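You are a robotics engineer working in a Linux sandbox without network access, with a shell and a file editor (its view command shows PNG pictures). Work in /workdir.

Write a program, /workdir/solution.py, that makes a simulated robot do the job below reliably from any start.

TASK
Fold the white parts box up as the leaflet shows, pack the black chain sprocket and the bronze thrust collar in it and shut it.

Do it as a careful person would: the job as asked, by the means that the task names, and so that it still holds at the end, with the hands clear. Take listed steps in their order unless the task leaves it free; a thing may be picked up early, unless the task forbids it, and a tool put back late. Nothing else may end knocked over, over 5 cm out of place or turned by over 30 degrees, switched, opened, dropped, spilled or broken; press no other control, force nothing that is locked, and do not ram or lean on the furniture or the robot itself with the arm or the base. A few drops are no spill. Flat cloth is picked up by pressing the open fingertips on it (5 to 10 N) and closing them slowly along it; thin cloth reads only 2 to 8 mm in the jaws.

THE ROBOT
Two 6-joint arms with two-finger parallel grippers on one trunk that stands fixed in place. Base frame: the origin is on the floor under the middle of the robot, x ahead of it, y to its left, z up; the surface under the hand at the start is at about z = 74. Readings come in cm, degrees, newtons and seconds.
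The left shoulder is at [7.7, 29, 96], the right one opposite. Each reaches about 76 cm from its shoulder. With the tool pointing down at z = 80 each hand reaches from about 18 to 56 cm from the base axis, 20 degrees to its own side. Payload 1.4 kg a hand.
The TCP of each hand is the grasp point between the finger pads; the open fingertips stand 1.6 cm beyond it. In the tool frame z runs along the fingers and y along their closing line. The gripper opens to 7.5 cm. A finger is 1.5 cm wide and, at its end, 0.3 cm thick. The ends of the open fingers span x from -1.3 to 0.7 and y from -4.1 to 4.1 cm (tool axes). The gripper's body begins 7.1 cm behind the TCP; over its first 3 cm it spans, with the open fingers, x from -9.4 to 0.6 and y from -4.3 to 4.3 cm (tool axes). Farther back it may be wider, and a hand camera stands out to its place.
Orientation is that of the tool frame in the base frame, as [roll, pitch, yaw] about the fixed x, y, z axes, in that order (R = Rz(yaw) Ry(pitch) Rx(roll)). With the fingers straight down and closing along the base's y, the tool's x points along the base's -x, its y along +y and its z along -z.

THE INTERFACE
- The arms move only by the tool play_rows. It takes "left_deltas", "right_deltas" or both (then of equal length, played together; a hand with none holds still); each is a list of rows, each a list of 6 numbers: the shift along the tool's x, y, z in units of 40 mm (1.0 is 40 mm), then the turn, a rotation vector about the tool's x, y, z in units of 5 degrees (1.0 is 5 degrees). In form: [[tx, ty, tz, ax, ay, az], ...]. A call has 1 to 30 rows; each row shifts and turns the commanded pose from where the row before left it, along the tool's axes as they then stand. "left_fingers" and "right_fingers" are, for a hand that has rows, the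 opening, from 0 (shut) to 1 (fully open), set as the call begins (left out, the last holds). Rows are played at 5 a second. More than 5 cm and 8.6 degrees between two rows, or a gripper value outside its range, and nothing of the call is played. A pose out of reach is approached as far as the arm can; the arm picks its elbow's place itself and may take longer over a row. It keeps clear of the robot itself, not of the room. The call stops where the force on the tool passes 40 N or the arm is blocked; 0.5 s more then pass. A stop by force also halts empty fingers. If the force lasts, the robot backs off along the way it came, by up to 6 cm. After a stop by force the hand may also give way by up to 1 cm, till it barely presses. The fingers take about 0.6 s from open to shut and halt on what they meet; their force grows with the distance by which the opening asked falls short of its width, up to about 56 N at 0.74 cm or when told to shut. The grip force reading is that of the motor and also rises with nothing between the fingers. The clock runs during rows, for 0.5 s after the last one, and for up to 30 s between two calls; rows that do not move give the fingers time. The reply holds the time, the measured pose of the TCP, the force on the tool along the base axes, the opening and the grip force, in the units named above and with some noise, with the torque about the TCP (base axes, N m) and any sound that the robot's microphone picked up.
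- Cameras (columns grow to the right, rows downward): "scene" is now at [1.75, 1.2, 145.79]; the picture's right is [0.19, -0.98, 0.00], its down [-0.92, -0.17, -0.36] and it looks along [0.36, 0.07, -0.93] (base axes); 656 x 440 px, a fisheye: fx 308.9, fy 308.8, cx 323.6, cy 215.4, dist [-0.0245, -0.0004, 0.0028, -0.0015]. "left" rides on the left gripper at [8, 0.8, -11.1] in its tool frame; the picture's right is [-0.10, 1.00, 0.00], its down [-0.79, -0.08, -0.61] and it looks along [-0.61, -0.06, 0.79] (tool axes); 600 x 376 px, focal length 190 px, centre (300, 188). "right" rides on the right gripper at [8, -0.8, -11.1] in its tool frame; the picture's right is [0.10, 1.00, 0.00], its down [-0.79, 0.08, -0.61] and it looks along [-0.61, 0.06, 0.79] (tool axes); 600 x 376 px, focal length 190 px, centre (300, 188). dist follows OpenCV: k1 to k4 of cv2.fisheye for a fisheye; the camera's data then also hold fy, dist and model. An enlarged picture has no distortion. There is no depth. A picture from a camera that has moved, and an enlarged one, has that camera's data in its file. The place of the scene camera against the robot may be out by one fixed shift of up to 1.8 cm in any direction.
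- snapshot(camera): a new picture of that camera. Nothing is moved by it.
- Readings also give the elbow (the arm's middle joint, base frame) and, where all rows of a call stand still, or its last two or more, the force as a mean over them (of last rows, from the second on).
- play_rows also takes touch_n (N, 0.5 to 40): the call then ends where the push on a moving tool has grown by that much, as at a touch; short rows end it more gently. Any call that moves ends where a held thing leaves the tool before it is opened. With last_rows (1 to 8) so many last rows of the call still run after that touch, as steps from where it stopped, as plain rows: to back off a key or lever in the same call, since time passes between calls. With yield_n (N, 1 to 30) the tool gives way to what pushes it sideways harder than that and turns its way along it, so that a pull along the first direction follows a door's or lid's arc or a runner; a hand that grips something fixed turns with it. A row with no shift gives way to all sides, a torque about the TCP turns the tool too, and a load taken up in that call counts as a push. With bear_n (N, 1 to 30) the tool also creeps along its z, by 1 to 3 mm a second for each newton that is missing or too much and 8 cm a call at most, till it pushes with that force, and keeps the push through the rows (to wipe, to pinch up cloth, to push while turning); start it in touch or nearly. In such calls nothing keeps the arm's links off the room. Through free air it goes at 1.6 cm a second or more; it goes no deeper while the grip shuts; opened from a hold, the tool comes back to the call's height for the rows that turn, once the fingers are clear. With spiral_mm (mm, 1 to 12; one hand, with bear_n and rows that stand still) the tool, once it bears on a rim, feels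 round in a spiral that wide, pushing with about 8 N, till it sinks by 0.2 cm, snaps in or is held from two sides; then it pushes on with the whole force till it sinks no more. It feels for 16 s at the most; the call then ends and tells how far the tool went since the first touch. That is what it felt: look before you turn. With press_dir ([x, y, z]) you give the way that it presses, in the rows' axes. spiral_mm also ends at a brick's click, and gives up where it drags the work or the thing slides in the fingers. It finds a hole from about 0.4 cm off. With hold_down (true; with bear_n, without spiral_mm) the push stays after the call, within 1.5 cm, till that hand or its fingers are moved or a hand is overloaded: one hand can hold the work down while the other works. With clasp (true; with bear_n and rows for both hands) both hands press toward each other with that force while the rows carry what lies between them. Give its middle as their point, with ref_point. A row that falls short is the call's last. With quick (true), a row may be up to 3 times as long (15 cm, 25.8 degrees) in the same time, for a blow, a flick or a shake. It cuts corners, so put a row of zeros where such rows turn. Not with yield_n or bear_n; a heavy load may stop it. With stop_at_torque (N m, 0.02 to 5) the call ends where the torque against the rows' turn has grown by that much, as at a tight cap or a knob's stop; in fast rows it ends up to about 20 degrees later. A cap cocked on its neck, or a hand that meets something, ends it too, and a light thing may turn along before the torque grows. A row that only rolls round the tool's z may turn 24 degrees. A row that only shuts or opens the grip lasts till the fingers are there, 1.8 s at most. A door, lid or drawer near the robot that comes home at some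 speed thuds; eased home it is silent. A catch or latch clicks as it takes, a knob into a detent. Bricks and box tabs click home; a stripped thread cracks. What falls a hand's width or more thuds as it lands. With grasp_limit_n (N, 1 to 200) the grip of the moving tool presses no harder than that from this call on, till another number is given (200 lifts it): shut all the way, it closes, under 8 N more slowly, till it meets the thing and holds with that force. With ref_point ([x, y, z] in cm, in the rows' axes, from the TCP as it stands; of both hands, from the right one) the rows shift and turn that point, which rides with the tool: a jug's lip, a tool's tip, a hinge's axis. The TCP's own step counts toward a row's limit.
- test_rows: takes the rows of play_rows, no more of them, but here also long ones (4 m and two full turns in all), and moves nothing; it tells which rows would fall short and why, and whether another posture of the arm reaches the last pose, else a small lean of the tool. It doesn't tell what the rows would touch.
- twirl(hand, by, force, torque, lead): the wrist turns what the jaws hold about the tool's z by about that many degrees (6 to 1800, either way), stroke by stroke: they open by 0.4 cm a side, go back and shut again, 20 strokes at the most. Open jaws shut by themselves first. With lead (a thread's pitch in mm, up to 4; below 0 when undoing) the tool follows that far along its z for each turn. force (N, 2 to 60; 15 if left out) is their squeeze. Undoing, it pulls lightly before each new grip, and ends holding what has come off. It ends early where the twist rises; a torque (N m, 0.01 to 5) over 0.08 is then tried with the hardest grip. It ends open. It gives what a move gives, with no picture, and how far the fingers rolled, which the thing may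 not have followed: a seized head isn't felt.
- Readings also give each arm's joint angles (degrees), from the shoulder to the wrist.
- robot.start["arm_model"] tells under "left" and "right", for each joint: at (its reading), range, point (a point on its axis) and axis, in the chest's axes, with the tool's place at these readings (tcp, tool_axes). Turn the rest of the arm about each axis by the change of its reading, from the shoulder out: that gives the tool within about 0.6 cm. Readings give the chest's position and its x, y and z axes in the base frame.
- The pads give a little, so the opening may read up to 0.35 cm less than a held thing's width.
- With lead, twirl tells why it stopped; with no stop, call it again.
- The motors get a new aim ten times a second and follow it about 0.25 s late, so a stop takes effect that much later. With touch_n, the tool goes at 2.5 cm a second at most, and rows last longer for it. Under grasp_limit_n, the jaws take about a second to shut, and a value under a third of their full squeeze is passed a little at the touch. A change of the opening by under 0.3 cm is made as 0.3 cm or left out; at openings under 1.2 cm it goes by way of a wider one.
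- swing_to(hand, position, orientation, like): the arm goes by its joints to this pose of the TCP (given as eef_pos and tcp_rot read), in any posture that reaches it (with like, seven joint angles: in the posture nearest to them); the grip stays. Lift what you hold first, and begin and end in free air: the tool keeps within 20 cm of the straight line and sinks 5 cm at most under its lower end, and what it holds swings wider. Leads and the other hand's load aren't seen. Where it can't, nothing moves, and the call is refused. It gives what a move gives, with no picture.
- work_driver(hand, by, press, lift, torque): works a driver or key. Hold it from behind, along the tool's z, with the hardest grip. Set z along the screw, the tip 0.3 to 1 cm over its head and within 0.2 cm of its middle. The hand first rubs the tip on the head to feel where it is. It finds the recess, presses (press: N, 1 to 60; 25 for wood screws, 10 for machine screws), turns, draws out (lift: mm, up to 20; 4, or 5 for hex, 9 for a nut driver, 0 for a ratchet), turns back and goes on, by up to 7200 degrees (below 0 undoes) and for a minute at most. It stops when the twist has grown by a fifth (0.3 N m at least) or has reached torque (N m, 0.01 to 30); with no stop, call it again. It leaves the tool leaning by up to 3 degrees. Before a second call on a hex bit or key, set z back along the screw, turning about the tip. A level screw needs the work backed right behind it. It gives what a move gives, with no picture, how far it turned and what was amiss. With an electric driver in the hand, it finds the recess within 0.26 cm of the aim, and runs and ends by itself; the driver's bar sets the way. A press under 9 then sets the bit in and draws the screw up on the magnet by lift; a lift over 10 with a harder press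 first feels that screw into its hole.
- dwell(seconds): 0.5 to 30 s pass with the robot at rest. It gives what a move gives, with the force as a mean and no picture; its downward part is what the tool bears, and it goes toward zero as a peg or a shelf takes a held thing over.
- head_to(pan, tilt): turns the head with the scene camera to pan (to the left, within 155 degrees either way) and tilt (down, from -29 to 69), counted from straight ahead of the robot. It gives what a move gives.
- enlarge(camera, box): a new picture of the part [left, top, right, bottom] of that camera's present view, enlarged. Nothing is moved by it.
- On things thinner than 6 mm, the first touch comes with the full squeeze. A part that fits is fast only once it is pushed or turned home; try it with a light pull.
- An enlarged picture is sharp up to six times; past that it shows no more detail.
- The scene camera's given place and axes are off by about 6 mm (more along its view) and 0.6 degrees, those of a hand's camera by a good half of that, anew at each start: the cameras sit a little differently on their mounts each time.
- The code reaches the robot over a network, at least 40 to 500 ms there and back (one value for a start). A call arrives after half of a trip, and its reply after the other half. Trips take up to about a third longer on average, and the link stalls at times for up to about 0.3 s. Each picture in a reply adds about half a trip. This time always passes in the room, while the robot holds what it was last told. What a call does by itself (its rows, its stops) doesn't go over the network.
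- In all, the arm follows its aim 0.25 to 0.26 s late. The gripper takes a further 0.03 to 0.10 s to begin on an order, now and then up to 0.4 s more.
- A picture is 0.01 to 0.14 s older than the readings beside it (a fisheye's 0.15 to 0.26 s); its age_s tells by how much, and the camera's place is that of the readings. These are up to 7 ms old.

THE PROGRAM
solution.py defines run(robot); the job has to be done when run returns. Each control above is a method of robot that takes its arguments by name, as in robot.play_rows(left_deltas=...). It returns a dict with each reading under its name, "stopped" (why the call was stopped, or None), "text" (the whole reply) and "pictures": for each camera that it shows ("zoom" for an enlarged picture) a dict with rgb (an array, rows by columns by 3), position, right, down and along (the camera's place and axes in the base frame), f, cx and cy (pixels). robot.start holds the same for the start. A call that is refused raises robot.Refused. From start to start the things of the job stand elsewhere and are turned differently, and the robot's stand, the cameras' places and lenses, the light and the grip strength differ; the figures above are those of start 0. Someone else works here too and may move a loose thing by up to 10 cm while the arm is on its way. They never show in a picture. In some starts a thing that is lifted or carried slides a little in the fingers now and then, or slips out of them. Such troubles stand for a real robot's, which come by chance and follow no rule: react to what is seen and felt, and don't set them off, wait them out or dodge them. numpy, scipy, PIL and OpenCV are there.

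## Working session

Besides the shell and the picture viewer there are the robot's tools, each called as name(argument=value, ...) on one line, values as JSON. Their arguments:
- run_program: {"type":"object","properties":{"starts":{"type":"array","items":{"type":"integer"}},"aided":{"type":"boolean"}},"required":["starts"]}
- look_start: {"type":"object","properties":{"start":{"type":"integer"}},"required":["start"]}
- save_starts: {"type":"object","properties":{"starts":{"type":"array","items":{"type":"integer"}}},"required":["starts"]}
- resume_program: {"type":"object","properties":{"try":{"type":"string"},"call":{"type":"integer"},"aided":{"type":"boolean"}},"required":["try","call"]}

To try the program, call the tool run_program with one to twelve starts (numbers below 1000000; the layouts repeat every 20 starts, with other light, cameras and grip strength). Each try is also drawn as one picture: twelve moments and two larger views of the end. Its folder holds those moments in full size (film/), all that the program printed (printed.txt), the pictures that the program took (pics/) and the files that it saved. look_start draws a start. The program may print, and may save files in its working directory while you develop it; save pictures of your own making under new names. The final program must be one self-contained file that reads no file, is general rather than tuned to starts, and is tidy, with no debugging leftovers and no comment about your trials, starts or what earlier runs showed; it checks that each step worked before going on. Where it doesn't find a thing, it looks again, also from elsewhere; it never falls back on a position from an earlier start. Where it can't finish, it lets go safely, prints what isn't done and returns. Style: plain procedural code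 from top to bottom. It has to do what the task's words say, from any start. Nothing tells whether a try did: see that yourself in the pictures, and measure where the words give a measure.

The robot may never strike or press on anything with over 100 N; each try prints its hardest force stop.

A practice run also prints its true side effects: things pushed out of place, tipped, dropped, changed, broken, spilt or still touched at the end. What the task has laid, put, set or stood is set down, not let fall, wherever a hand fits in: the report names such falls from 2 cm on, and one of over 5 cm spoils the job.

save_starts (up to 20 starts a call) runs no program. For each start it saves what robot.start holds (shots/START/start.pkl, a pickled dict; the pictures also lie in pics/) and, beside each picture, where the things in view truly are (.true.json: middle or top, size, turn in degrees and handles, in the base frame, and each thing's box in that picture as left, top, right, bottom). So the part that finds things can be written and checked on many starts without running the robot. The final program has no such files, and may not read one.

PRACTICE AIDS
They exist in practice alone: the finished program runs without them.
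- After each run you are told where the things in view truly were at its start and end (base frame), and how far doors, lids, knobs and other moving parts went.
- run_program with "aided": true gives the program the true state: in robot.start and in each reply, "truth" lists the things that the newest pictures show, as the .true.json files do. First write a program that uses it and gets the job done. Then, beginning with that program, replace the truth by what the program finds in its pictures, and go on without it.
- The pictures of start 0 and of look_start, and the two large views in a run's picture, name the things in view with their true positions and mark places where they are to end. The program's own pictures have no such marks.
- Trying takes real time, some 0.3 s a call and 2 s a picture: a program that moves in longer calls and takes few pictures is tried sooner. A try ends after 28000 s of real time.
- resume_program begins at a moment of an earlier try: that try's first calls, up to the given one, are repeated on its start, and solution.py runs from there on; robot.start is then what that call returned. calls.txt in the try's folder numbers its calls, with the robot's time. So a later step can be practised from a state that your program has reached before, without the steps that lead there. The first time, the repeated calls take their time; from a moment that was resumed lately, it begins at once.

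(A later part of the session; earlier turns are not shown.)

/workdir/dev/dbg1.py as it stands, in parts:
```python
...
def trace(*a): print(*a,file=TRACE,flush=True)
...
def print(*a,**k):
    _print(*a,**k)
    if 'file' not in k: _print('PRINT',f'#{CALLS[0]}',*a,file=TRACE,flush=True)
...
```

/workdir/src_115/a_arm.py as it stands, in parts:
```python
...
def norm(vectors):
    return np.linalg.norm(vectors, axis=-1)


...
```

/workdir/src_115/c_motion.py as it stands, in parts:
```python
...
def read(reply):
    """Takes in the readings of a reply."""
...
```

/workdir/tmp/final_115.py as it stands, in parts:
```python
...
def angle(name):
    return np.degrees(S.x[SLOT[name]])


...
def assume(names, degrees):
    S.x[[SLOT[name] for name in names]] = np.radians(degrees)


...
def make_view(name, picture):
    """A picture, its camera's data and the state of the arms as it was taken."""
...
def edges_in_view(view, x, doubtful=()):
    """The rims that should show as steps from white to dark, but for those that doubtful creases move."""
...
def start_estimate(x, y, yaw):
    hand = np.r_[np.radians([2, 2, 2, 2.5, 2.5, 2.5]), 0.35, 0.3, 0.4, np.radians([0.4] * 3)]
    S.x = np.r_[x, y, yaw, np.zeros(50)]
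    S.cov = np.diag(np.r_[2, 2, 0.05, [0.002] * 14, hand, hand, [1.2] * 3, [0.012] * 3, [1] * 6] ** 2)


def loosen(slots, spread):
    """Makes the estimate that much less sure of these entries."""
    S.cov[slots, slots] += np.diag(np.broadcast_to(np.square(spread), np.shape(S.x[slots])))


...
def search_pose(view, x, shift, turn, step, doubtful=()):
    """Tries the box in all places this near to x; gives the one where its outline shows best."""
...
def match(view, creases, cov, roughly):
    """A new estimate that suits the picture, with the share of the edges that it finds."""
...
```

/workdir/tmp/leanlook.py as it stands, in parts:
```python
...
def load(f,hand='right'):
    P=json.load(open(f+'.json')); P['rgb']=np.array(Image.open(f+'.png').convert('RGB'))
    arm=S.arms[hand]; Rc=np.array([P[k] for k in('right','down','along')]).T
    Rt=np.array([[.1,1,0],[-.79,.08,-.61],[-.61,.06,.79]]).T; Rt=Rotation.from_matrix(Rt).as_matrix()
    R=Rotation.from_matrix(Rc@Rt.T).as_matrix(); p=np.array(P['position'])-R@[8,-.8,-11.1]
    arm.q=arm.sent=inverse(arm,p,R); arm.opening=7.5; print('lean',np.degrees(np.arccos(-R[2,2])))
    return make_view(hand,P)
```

```bash
cd /workdir; sed -n 1,110p src/b_box.py; sed -n 112,150p src/g_fold.py
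```

```text
# ---------------------------------------------------------------- the blank

HALF_CARD = 0.15


def mirrored(half):
    return half + [(-u, v) for u, v in reversed(half)]


def make_panels():
    """Each panel: its parent, a point on its crease, the way it lies from there, its outline."""
    panels = {
        "floor": (None, (0, 0), (0, 1), mirrored([(7.65, -7.65), (7.65, 7.65)])),
        "front": ("floor", (0, -7.65), (0, -1), mirrored([(7.82, -13.19), (7.82, -7.65)])),
        "top": ("front", (0, -13.19), (0, -1), mirrored([(7.45, -13.84), (7.45, -13.19)])),
        "inner": ("top", (0, -13.84), (0, -1), mirrored([(7.1, -19.2), (7.42, -13.84)])),
        "back": ("floor", (0, 7.65), (0, 1), mirrored([(7.66, 7.65), (7.66, 13.14)])),
        "lid": ("back", (0, 13.14), (0, 1), mirrored([(7.25, 13.14), (7.25, 27.49)])),
        "flap": ("lid", (0, 27.49), (0, 1), mirrored([(6.76, 27.49), (5.56, 32.2)]))}
    side = [(7.65, -7.35), (13.17, -7.35), (13.17, 7.35), (7.65, 7.35)]
    ear = [(8.0, 7.35), (12.98, 7.35), (12.98, 11.33), (11.98, 13.35), (8.0, 13.35)]
    wing = [(7.22, 13.84), (8.14, 14.04), (9.23, 14.77), (10.57, 16.43), (11.9, 19.0), (11.9, 25.05),
            (7.22, 26.89)]
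    for s in (-1, 1):
        panels["side", s] = ("floor", (s * 7.65, 0), (s, 0), np.array(side)[::s] * (s, 1))
        panels["wing", s] = ("lid", (s * 7.22, 0), (s, 0), np.array(wing)[::s] * (s, 1))
        for t in (-1, 1):
            panels["ear", s, t] = (("side", s), (0, t * 7.35), (0, t), np.array(ear)[::s * t] * (s, t))
    return panels


PANELS = make_panels()
NAMES = list(PANELS)


def lineage(name):
    return [] if name is None else [name] + lineage(PANELS[name][0])


MOVES = np.array([[crease in lineage(name) for crease in NAMES] for name in NAMES])


def list_edges(step=0.5):
    """Points along the floor's slots, both rims of all cut edges and the creases; their normals and panels."""
    points, normals = [], []
    for s in (-1, 1):
        points += [(s * u, -7 - 0.24 * t, HALF_CARD) for u in np.arange(2.8, 5.7, step) for t in (-1, 1)]
        normals += [(0, t, 0) for _ in np.arange(2.8, 5.7, step) for t in (-1, 1)]
        points += [(s * 4.2 - 1.8 * t, -7, HALF_CARD) for t in (-1, 1)] * 4
        normals += [(t, 0, 0) for t in (-1, 1)] * 4
    owners = [0] * len(points)
    for k, (name, (_, _, _, outline)) in enumerate(PANELS.items()):
        creases = [PANELS[other][1:3] for other in NAMES[1:] if name in (other, PANELS[other][0])]
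        for a, b in zip(np.array(outline), np.roll(outline, -1, axis=0)):
            length = norm(b - a)
            folded = any(max(abs((a - at) @ out), abs((b - at) @ out)) < 0.1 for at, out in creases)
            count = int(length / step / (1 + 0.5 * folded)) * (length > 1)
            for t in (np.arange(count) + 0.8) / (count + 0.6):
                u, v = a + (b - a) * t
                tab = name == "inner" and v < -19.19 and 2.2 < abs(u) < 6.1
                if not tab or 2.8 < abs(u) < 5.5:
                    for w in (0,) if folded else (HALF_CARD, -HALF_CARD):
                        points.append((u, v - 0.3 * tab, w))
                        normals.append(((b - a)[1] / length, (a - b)[0] / length, 0))
                        owners.append(k)
    return np.array(points), np.array(normals), np.array(owners)


EDGE, EDGE_OUT, EDGE_PANEL = list_edges()
EDGE_FOLDED = EDGE[:, 2] == 0

# The estimate: the box's x, y and yaw, its creases' angles, each arm's joint offsets and camera
# mount, the scene camera's mount, and the play of the joints in the newest picture.
POSE = slice(0, 3)
CREASES = slice(3, 17)
MOUNT = {"left": slice(17, 29), "right": slice(29, 41), "scene": slice(41, 47)}
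PLAY = slice(47, 53)
SLOT = {name: 2 + k for k, name in enumerate(NAMES)}


def angle(name):
    return np.degrees(S.x[SLOT[name]])


def lid_slope():
    """The lid's angle to the table: 0 where it lies open, 180 where it is shut."""
    return angle("back") + angle("lid")


def lid_up():
    return 25 < lid_slope() < 170


def assume(names, degrees):
    S.x[[SLOT[name] for name in names]] = np.radians(degrees)


def panel_frames(x):
    """For each panel, the rotation and shift from the flat blank to the room, and its crease."""
    turns, shifts = [spin(2, x[2])], [np.array([x[0], x[1], TABLE + HALF_CARD])]
    axes, pivots = [np.array([0, 0, 1.0])], [shifts[0]]
    for name in NAMES[1:]:
        parent, at, out, _ = PANELS[name]
        R, t = turns[NAMES.index(parent)], shifts[NAMES.index(parent)]
        at, axis = np.array([*at, 0]), np.array([out[1], -out[0], 0.0])
        fold = spin(int(out[0] != 0), x[SLOT[name]] * axis.sum())
        turns.append(R @ fold)
        shifts.append(t + R @ (at - fold @ at))
        gap = inside * np.cos(b) + work.length * np.cos(a - b)
        if degrees > 90 + lean:
            gap = (inside * np.sin(a) + HALF_CARD * (1 + np.cos(a))) / np.sin(a - b)
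        move(arm, [pinned(work, inside, lean, gap)], opening=gap - 0.2, rows=rows, grasp_limit_n=30)
    move(arm, [pinned(work, inside, 10, gap, 0.5), pinned(work, inside, 0, gap, 6)], force=[0, 0, 0])
    expect(work.name, KEPT * top)


def fold_flap(ways, least, most=172):
    """Raises a flap off the table and overbends it, at most so far, until it stays at no less than this angle."""
    name, top = ways[0].name, None
    for tilt in (1.2, 3, 0, 4.5) * 4:
        work = arrive(ways)
        start = angle(name)
        if start > least:
            return
        S.doubt = {name: (0, 120)}
        if start < 13:
            pick_up(work, tilt)
        elif start < 56:
            prise(work, min(most, 122))
        else:
            top = min(top + (least + 5 - start) / KEPT if top else (least + 5) / KEPT, most)
            press_over(work, top)
            least -= 0.5 * (top == most)  # bent all the way, a crease has little more to give
    raise Failed(f"the {name} won't stay up")
```

```bash
cd /workdir; cat > tmp/earfit.py <<'E'
import sys,json; sys.path.insert(0,'.')
import importlib.util
sp=importlib.util.spec_from_file_location('s','tmp/final_115.py'); m=importlib.util.module_from_spec(sp); sp.loader.exec_module(m)
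import numpy as np, cv2
from PIL import Image
S=m.S; S.arms={}
out=[]
for k,extra in (('523',{}),('536',{}),('546',{}),('564',{'lid':60}),('600',{'lid':60})):
    pic=json.load(open(f'runs/115_start189/pics/{k}_left.json')); pic['rgb']=np.array(Image.open(f'runs/115_start189/pics/{k}_left.png').convert('RGB'))
    v=m.make_view('scene',pic)
    best=None
    for e0 in (72,85):
        m.start_estimate(43.3,19.1,0)
        m.assume([('side',-1),('side',1),('ear',-1,-1),('ear',1,-1),'front','top','inner',('ear',-1,1),('ear',1,1)],[90,90,90,90,90,84,96,e0,e0])
        if extra: m.assume(list(extra),list(extra.values()))
        S.cov[44:47,44:47]=np.eye(3)*0.05**2
        m.loosen(m.CREASES,0.03)
        x=m.search_pose(v,S.x,8,12,0.75); S.x=x
        r=m.match(v,{('ear',-1,1):(55,100),('ear',1,1):(55,100),**({'lid':(40,80)} if extra else {})},S.cov,True)
        if best is None or r.share>best.share: best=r
    S.x=best.x
    print(k,round(best.share,2),np.round(S.x[:2],1),{str(n):round(m.angle(n)) for n in (('ear',-1,1),('ear',1,1),('side',-1),('side',1),'back','lid')})
    e=m.edges_in_view(v,S.x); im=cv2.resize(pic['rgb'],None,fx=3,fy=3,interpolation=cv2.INTER_CUBIC)
    for p in e.pixels[e.seen]: cv2.circle(im,(int(p[0]*3+1.5),int(p[1]*3+1.5)),2,(255,0,0),-1)
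    out.append(im[:750,:1000])
Image.fromarray(np.vstack([np.hstack(out[:2]),np.hstack(out[2:4])])).save('tmp/earfit.png')
E
timeout 100 python3 tmp/earfit.py
```

```text
Traceback (most recent call last):
  File "/workdir/tmp/earfit.py", line 18, in <module>
    x=m.search_pose(v,S.x,8,12,0.75); S.x=x
  File "/workdir/tmp/final_115.py", line 667, in search_pose
    edges, (eye, axes, _) = edges_in_view(view, x, doubtful), camera_pose(view, x)
                            ~~~~~~~~~~~~~^^^^^^^^^^^^^^^^^^^
  File "/workdir/tmp/final_115.py", line 578, in edges_in_view
    on_table = eye[0] + to_eye[:, 0] * (eye[2] - TABLE) / -np.maximum(to_eye[:, 2], 0.01) > S.table_edge + 2
                                                                                            ^^^^^^^^^^^^
AttributeError: 'types.SimpleNamespace' object has no attribute 'table_edge'
```

View /workdir/tmp/earfit.png

```text
The path /workdir/tmp/earfit.png does not exist. Please provide a valid path.
```

```bash
cd /workdir; sed -i 's/^S=m.S; S.arms={}/S=m.S; S.arms={}; S.table_edge=19; S.table_end=-100; S.leaflet=m.SimpleNamespace(foot=0,axes=np.eye(3),half_width=0)/' tmp/earfit.py; timeout 100 python3 tmp/earfit.py
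```

```text
523 0.14 [35.9 21.2] {"('ear', -1, 1)": 88, "('ear', 1, 1)": 73, "('side', -1)": 90, "('side', 1)": 90, 'back': 0, 'lid': 0}
536 0.17 [35.9 20.6] {"('ear', -1, 1)": 86, "('ear', 1, 1)": 73, "('side', -1)": 90, "('side', 1)": 90, 'back': 0, 'lid': 0}
546 0.46 [44.1 19. ] {"('ear', -1, 1)": 71, "('ear', 1, 1)": 75, "('side', -1)": 90, "('side', 1)": 90, 'back': 0, 'lid': 1}
564 0.44 [44.4 18.4] {"('ear', -1, 1)": 56, "('ear', 1, 1)": 72, "('side', -1)": 90, "('side', 1)": 90, 'back': 0, 'lid': 63}
600 0.3 [44.6 18.5] {"('ear', -1, 1)": 56, "('ear', 1, 1)": 71, "('side', -1)": 90, "('side', 1)": 90, 'back': 0, 'lid': 61}
```

View /workdir/tmp/earfit.png

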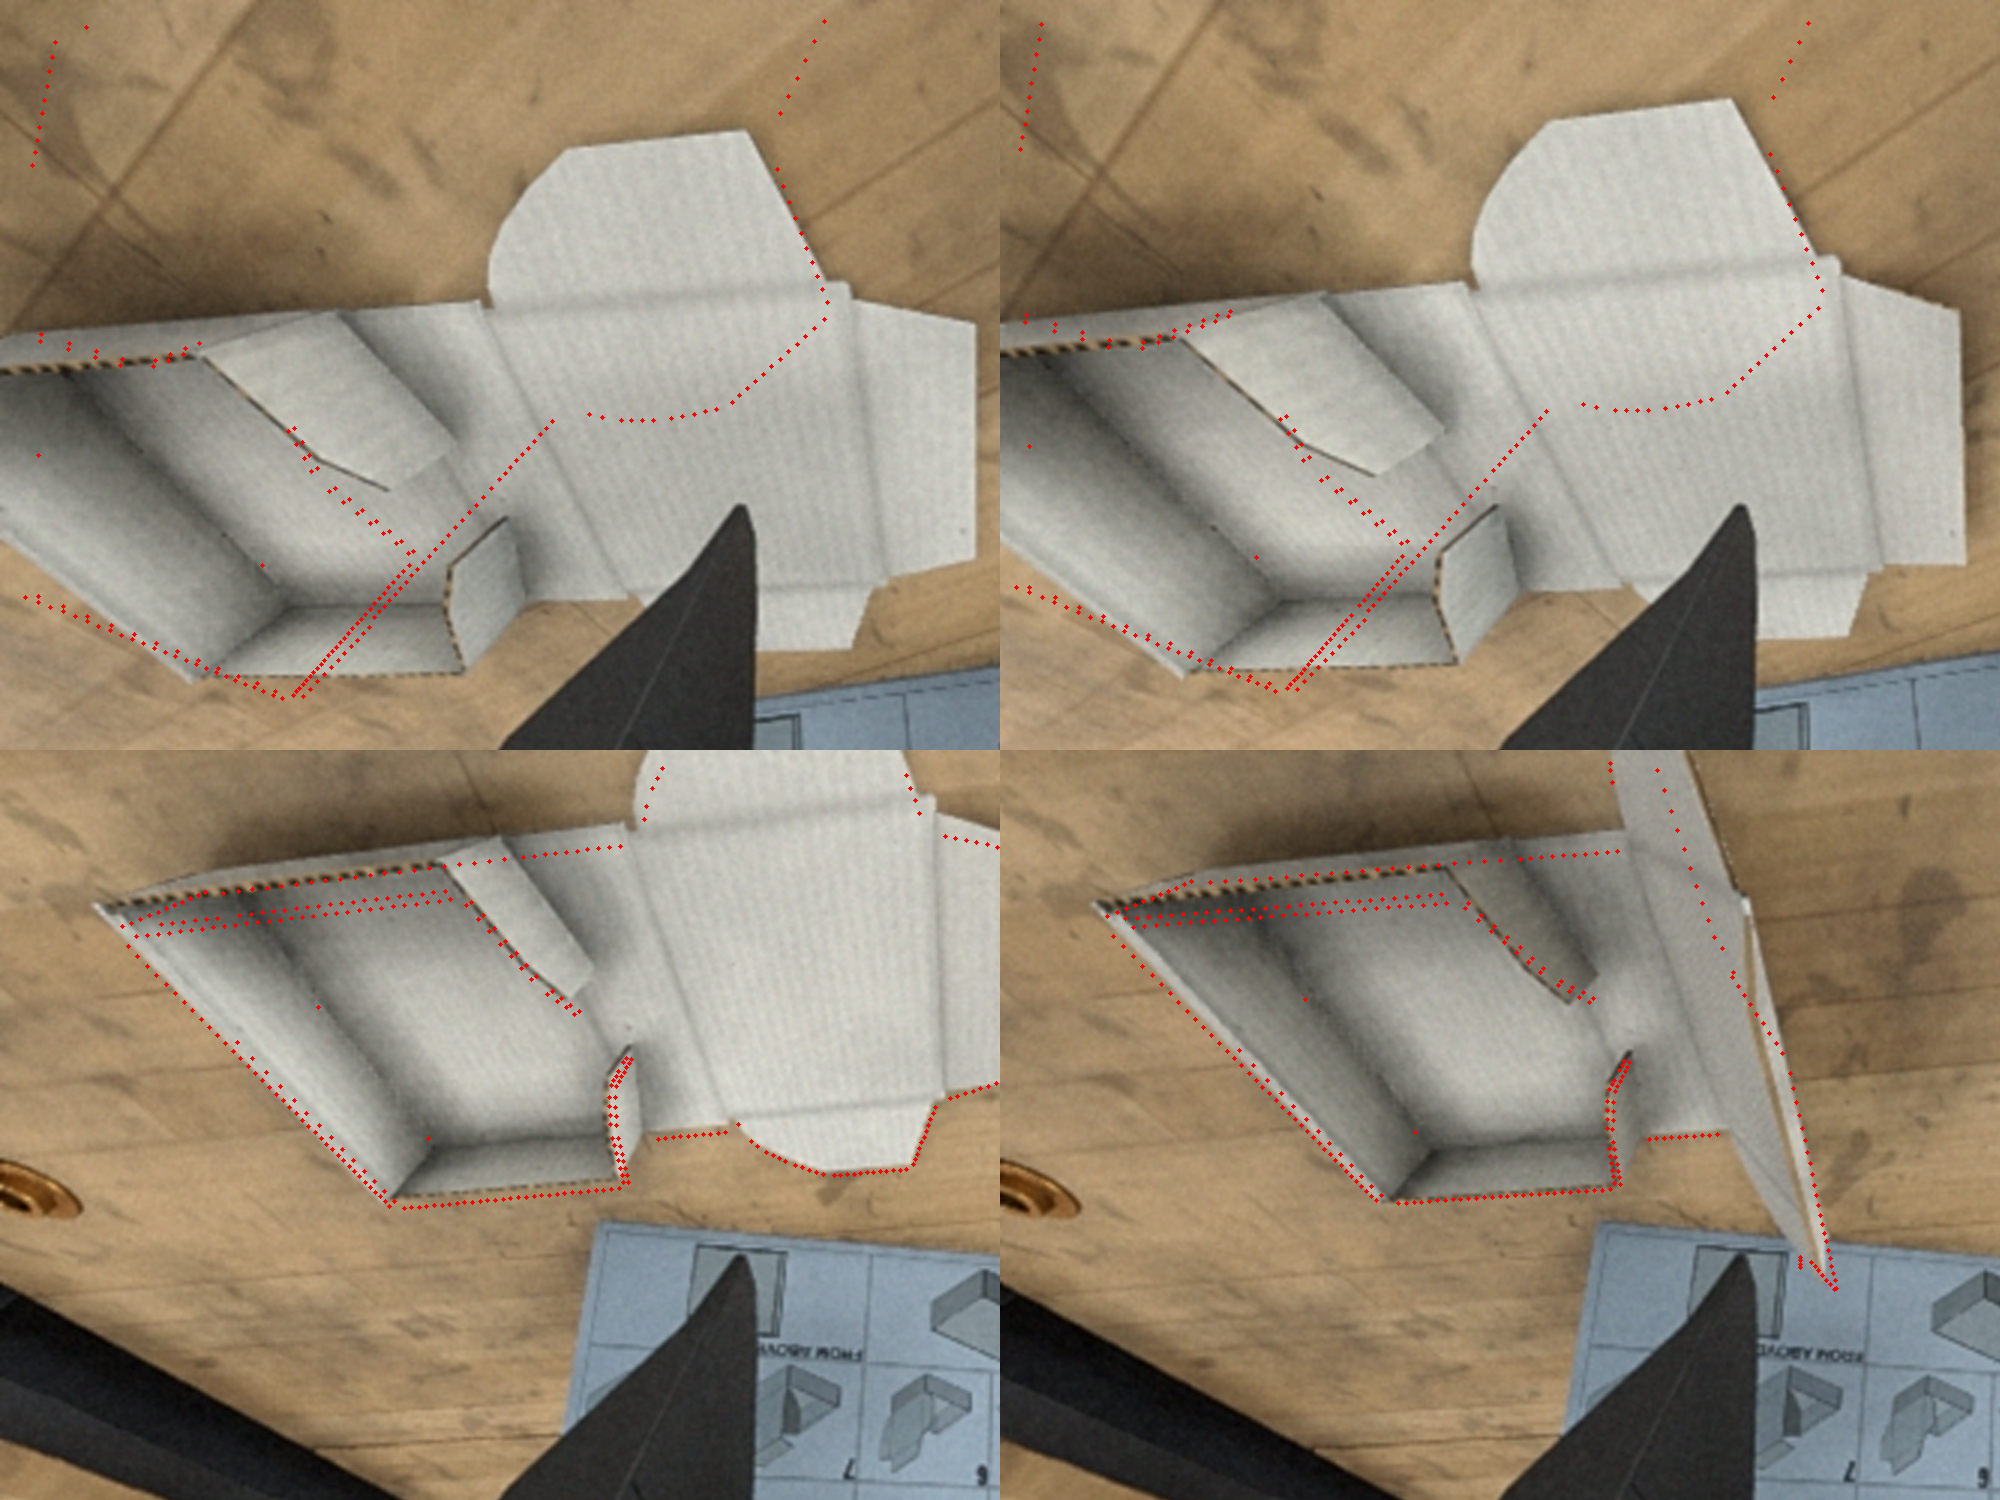

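```bash
cd /workdir; cat > tmp/earpnp.py <<'E'
import numpy as np, cv2, json
from scipy.optimize import least_squares
f=189.6; K=np.array([[f,0,299.5],[0,f,187.5],[0,0,1]])
def meas(pts,ears):
    P=np.array([p for p,_ in pts],float); u=(np.array([q for _,q in pts],float)-1)/3
    ok,r,t=cv2.solvePnP(P,u,K,None,flags=cv2.SOLVEPNP_SQPNP); r,t=cv2.solvePnPRefineLM(P,u,K,None,r,t)
    pr=cv2.projectPoints(P,r,t,K,None)[0][:,0]; print('res',np.round(np.linalg.norm(pr-u,axis=1),1))
    for s,obs in ears:
        def res(a):
            a=np.radians(a[0]); Q=np.array([[s*(7.65-L*np.sin(a)),7.35+L*np.cos(a),z] for L,z,_ in obs])
            return (cv2.projectPoints(Q,r,t,K,None)[0][:,0]-(np.array([q for *_,q in obs])-1)/3).ravel()
        o=least_squares(res,[80]); print(s,o.x.round(1),np.round(o.fun,1))
meas([((7.66,13.14,0),(480,302)),((-7.66,13.14,0),(635,598)),((7.25,27.49,0),(848,285)),((-7.25,27.49,0),(888,578)),
((11.9,19,0),(570,149)),((11.9,25.05,0),(747,130)),((-11.9,25.05,0),(853,647)),((7.65,7.35,5.4),(200,352)),((-7.65,7.35,5.4),(463,668)),((-7.65,-7.35,5.4),(215,675))],
[(1,[(3.98,5.33,(320,460)),(6,4.33,(388,490)),(6,0.35,(456,442))]),(-1,[(3.98,5.33,(448,568)),(6,4.33,(505,517))])])
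E
python3 tmp/earpnp.py; python3 -c "
from PIL import Image
n=[('189','299_right'),('189','395_left'),('189','478_scene'),('189','482_right'),('189','665_left'),('189','1035_left')]
im=Image.new('RGB',(1968,880))
for i,(r,k) in enumerate(n):
    im.paste(Image.open(f'runs/115_start{r}/pics/{k}.png').convert('RGB'),((i%3)*656,(i//3)*440))
im.save('tmp/m189c.png')
"
```

```text
res [23.5 16.1  4.1  8.5  5.1  5.1  8.6 25.9 24.6 16.1]
1 [74.1] [ 20.3 -15.5  11.3  -9.2 -18.4  24.9]
-1 [72.2] [14.  -5.8 -8.7  4.2]
```

View /workdir/tmp/m189c.png

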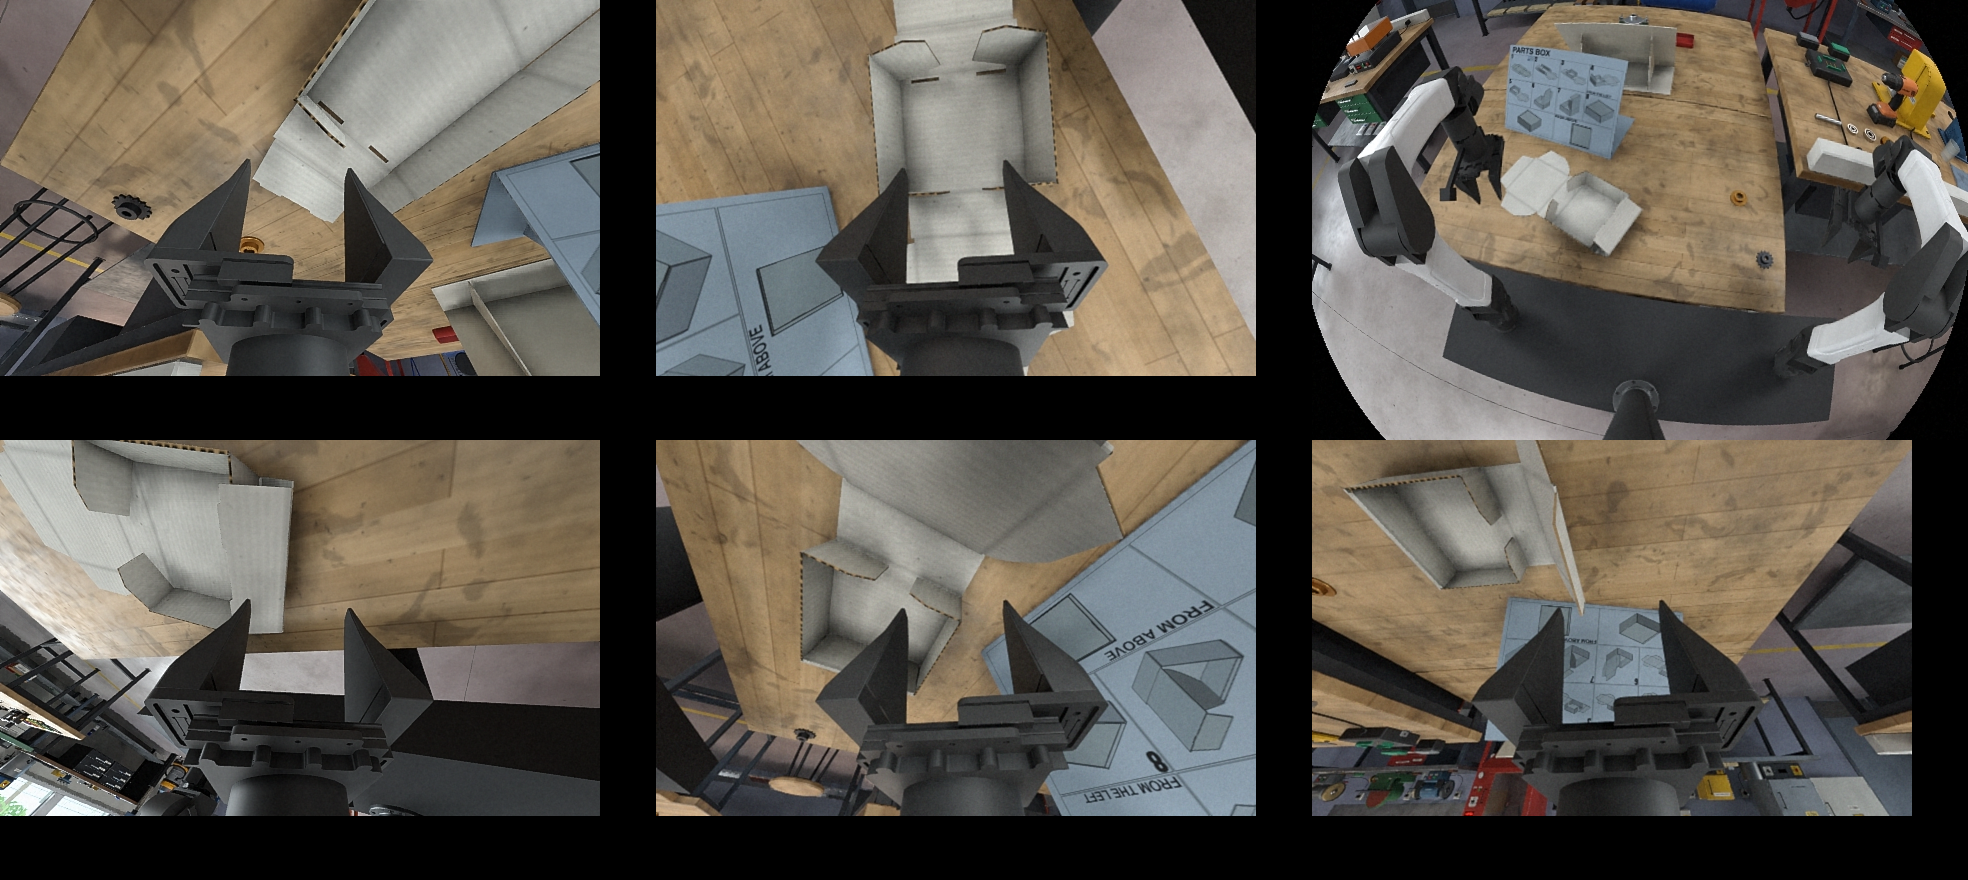

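```bash
cd /workdir; sed -i 's/P=np.array(\[p for p,_ in pts\],float);/P=np.array([p for p,_ in pts],float)*[-1,1,1];/; s/Q=np.array(\[\[s\*/Q=np.array([[-s*/' tmp/earpnp.py; python3 tmp/earpnp.py; cat tmp/ed.py; cat tmp/all.sh; sed -n 40,60p src/h_two.py; ls tmp/run_*.py; cat tmp/run_reroll.py; sed -n 470,524p runs/115_start189/calls.txt | grep -v play_rows
```

```text
res [1.3 2.  1.2 2.4 0.5 0.9 0.1 2.5 2.4 1.7]
1 [75.2] [0.3 0.5 0.4 0.8 0.3 1.2]
-1 [64.2] [  4.4  16.4 -11.3  18.1]
def sub(f,a,b):
    f='/workdir/src/'+f; s=open(f).read(); assert s.count(a)==1,(f,a,s.count(a)); open(f,'w').write(s.replace(a,b))
def cut(f,a,b,new=''):
    f='/workdir/src/'+f; s=open(f).read(); i=s.index(a); j=s.index(b,i); open(f,'w').write(s[:i]+new+s[j:])
#!/bin/bash
cd /workdir; for n in ${@:-$(seq 0 19)}; do echo $n; done | xargs -P2 -I{} sh -c 'python3 dry.py {} > tmp/dry_{}.txt 2>&1'
for n in ${@:-$(seq 0 19)}; do echo "== $n: drags $(grep -c ' drag ' tmp/dry_$n.txt) carries $(grep -c ' carry ' tmp/dry_$n.txt) | $(tail -1 tmp/dry_$n.txt)"; sed -n '/ roll_front/,$p' tmp/dry_$n.txt | grep -v "push_flap\|turn_wing \(8\|9\|10\) .*'flap'" | sed 's/ cpu.*//; s/^[0-9]*s [0-9]* //; s/arms.room.joint.table//; s/  */ /g' | uniq | tr '\n' ';' | cut -c1-700; echo; done


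SIDE_LEAST = 74
EAR_START = 32  # closing the open fingers at this angle takes a straight ear along
EAR_END = {-1: 147, 1: 151}  # how far the front and the back ears are overbent
EAR_LEAST = {-1: 78, 1: 82}  # a back ear that stands out farther jams the back wall
BACK_EARS = ("ear", -1, 1), ("ear", 1, 1)


def on_ear(work, degrees, up=0):
    """The pose with the fingers astride the ear's top edge."""
    _, s, t = work.name
    point, turn = on_panel(work.name, [s * (11.3 + up), t * 11.1, 0], {work.name: degrees, ("side", s): 82 + up})
    x, z = np.array([0, work.facing, 0]), np.array([-s, 0, 0])
    return point, turn @ np.c_[x, np.cross(z, x), z]


def ways_to_turn(ear, holds):
    """Each way to turn an ear while the other hand takes one of these holds."""
    ways = []
    for arm, facing, hold in product(S.arms.values(), (-1, 1), holds):
tmp/run_all.py
tmp/run_force.py
tmp/run_from.py
tmp/run_lid.py
tmp/run_lid2.py
tmp/run_lid3.py
tmp/run_lid4.py
tmp/run_lid_main.py
tmp/run_new.py
tmp/run_r2.py
tmp/run_r3.py
tmp/run_r4.py
tmp/run_r5.py
tmp/run_reroll.py
tmp/run_roll.py
_snap=snap_tabs
def snap_tabs(way):
    S.forced=getattr(S,'forced',0)+1
    if S.forced<=2:
        trace('FORCED ABORT')
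        arm,(point,R)=way.arm,astride(way); top=(point+R@(PLATE-TIP),R); S.heard=''
        move(arm,[astride(way,0.3)],opening=0,rows=8,force=[0,0,-3],grasp_limit_n=15)
        move(arm,[top],PLATE,rows=12,force=[0,0,0]); move(arm,[astride(way)],opening=3,rows=3)
        return 'click' in S.heard
    return _snap(way)
def run(robot):
    global RETRY, AIDED
    RETRY=True; AIDED=False
    finish(lambda:(begin(robot),do_steps(0,8)))
479 1149.7 s snapshot
481 1156.6 s snapshot
487 1169.8 s snapshot
489 1175.5 s snapshot
506 1235.6 s snapshot
523 1294.0 s snapshot
```

```bash
cd /workdir; grep -n "mend_ears" src/*.py; ls runs/11[0-4]*/trace.txt | wc -l; f=$(ls runs/114*/trace.txt | head -1); grep -n "push_back_up" $f | head -3 | cut -c1-260; python3 - <<'E'
import glob,re
for f in sorted(glob.glob('runs/11[0-4]_start*/trace.txt')):
    L=open(f).read().split('\n')
    idx=[i for i,l in enumerate(L) if re.match(r'== .*push_back_up',l)]
    r=[i for i,l in enumerate(L) if re.match(r'== .*raise_back',l)]
    if idx:
        i=idx[0]; lk=[x for x in L[:i] if x.startswith('  look')][-1]
        turns=sum(1 for l in L[r[0] if r else i:i] if re.match(r'== .*turn_ear',l))
        print(f[5:-10],len(idx),'mends',turns,lk[:330])
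E
```

```text
src/h_two.py:102:def mend_ears():
src/i_rise.py:85:        mend_ears()
38
110_start100 4 mends 0   look 4 #354 l ok=True 236/0.84 dpose [0.5 0.1] 0.5 {} 0.1s front=90 top=85 inner=94 s-=90 e--=90 e-+=88 s+=89 e+-=90 e++=86 B[36.9, 3.0, 74.2],-5,0
111_start100 1 mends 0   look 2 #344 l ok=True 232/0.86 dpose [0.5 0.2] 0.3 {} 0.1s front=90 top=85 inner=94 flap=24 s-=91 e-+=88 s+=89 e++=86 B[34.0, 3.0, 74.1],-5,0
112_start150 1 mends 0   look 38 #345 l ok=True 252/0.81 dpose [-0.7  0.5] 0.3 {'top': -3.2, 'e-+': 2.4} 0.1s front=90 top=87 flap=23 s-=89 e--=90 e-+=88 s+=89 e++=88 B[36.8, 2.2, 74.1],-4,0
112_start152 1 mends 0   look 36 #353 l ok=True 264/0.85 dpose [-0.7 -0.1] -0.5 {'top': -4.4, 'inner': 5.1} 0.1s front=90 top=88 inner=91 flap=23 s-=91 e--=90 e-+=89 e++=88 B[38.5, -3.7, 74.2],-3,0
112_start154 1 mends 0   look 41 #427 l ok=True 245/0.77 dpose [-0.3 -0.3] -0.3 {'top': -7.6} 0.3s front=90 top=92 flap=23 s-=91 e--=90 e-+=88 s+=91 e++=88 B[37.0, -0.1, 74.2],-9,0
112_start158 1 mends 0   look 45 #369 r ok=True 206/0.66 dpose [0.3 0.3] -0.4 {} 0.1s front=90 top=84 inner=95 flap=23 e--=90 e-+=88 e+-=90 e++=88 B[32.6, 24.0, 74.2],-167,0
112_start159 1 mends 0   look 41 #381 l ok=True 262/0.85 dpose [ 1.5 -0.2] -0.9 {'top': -3.0} 0.1s front=90 top=87 flap=23 s-=91 e--=90 e-+=88 s+=89 e++=87 B[34.4, -0.1, 74.2],-4,0
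112_start161 1 mends 0   look 61 #474 l ok=True 249/0.81 dpose [-0.3  1.1] 1.2 {'top': -4.2} 0.1s front=90 top=88 flap=23 s-=91 e--=90 e-+=88 s+=89 e++=88 B[38.3, -1.5, 74.2],-10,0
112_start162 1 mends 0   look 40 #355 l ok=True 251/0.84 dpose [ 0.3 -0.3] -0.3 {'top': 3.2} 0.1s front=90 top=81 flap=23 s-=90 e-+=88 s+=89 e+-=90 e++=88 B[35.4, 3.6, 74.2],-11,0
112_start164 1 mends 0   look 45 #408 l ok=True 244/0.81 dpose [-0.3 -0.3] -0.9 {'top': -6.2, 'inner': 7.0} 0.2s top=90 inner=89 flap=23 s-=91 e-+=88 s+=89 e++=89 B[35.6, 8.9, 74.2],-5,0
112_start165 1 mends 0   look 41 #364 l ok=True 253/0.83 dpose [ 2. -2.] -1.9 {'top': 3.8, 'inner': -3.4, 'flap': -2.1} 0.1s top=80 inner=99 flap=23 s-=90 e-+=87 s+=89 e++=88 B[37.2, 5.2, 74.2],-1,0
112_start168 1 mends 0   look 40 #360 l ok=True 240/0.77 dpose [-1.2  0.3] -0.2 {'top': -6.6} 0.1s top=91 flap=23 s-=91 e--=90 e-+=88 s+=91 e++=88 B[38.7, -0.2, 74.2],0,0
112_start169 1 mends 0   look 42 #376 l ok=True 238/0.78 dpose [-1.8  0. ] 0.1 {'top': 3.0, 'inner': -2.4} 0.1s top=81 inner=98 flap=23 s-=90 e-+=87 s+=89 e++=88 B[38.4, 8.6, 74.2],-7,0
113_start143 1 mends 0   look 44 #435 l ok=True 249/0.81 dpose [-0.8  0.7] 1.0 {} 0.1s top=84 inner=95 flap=23 s-=91 e-+=88 s+=90 e++=88 B[35.5, 5.8, 74.2],-9,0
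113_start146 1 mends 0   look 42 #379 l ok=True 261/0.85 dpose [0.3 0.1] 0.7 {'top': -4.7, 'inner': 5.4} 0.1s top=89 inner=90 flap=23 s-=89 e-+=88 s+=90 e++=87 B[38.6, 6.3, 74.2],-4,0
113_start147 1 mends 0   look 45 #449 l ok=True 250/0.81 dpose [0.3 0.9] 1.6 {'top': 2.5} 0.1s top=80 inner=99 flap=23 s-=91 e--=90 e-+=88 s+=91 e++=86 B[34.6, 5.6, 74.2],-10,0
113_start151 1 mends 0   look 41 #356 l ok=True 258/0.82 dpose [-0.4  1.3] 2.8 {'top': -3.2} 0.1s front=90 top=87 flap=22 s-=89 e-+=87 s+=89 e++=88 B[36.4, 2.1, 74.1],-10,0
113_start153 1 mends 0   look 41 #372 l ok=True 250/0.80 dpose [-1.2 -0.5] -0.5 {} 0.1s top=84 inner=95 flap=22 s-=91 e-+=88 s+=89 e++=88 B[42.0, 6.5, 74.2],3,0
113_start154 1 mends 0   look 40 #360 l ok=True 252/0.81 dpose [-0.3 -0.6] -0.9 {'top': -5.7, 'inner': 6.5} 0.1s top=90 inner=90 flap=24 s-=91 e--=90 e-+=88 s+=90 e++=88 B[37.8, 7.3, 74.2],-3,0
113_start155 1 mends 0   look 48 #438 l ok=True 259/0.85 dpose [-0.6  0.1] -0.4 {'top': -2.4} 0.1s top=86 flap=23 s-=89 e--=90 e-+=87 s+=89 e++=86 B[38.3, 2.8, 74.2],0,0
113_start157 1 mends 0   look 44 #404 l ok=True 267/0.87 dpose [-1.8 -0.4] -0.7 {'top': 4.8, 'inner': -4.2, 'flap': -3.5} 0.1s front=90 top=79 inner=100 flap=23 e--=90 e-+=88 e++=88 B[36.3, -2.4, 74.2],-13,0
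113_start160 1 mends 0   look 44 #393 l ok=True 239/0.77 dpose [0.7 0.1] 0.2 {'top': -6.5} 0.2s front=90 top=90 flap=24 s-=91 e--=90 e-+=88 s+=90 e++=86 B[34.4, 2.4, 74.2],-5,0
113_start165 1 mends 0   look 50 #544 l ok=True 254/0.82 dpose [ 1.9 -1.8] -2.3 {'top': -7.2, 'inner': 7.9, 'flap': -2.5} 0.1s front=90 top=91 inner=88 flap=23 s-=90 e-+=87 s+=91 e++=87 B[33.4, 5.1, 74.2],-4,0
113_start168 1 mends 0   look 41 #392 l ok=True 254/0.82 dpose [-1.1  0.3] 0.4 {'top': -3.4} 0.2s top=87 flap=23 s-=89 e--=90 e-+=85 s+=90 e++=86 B[39.4, 2.9, 74.2],0,0
```

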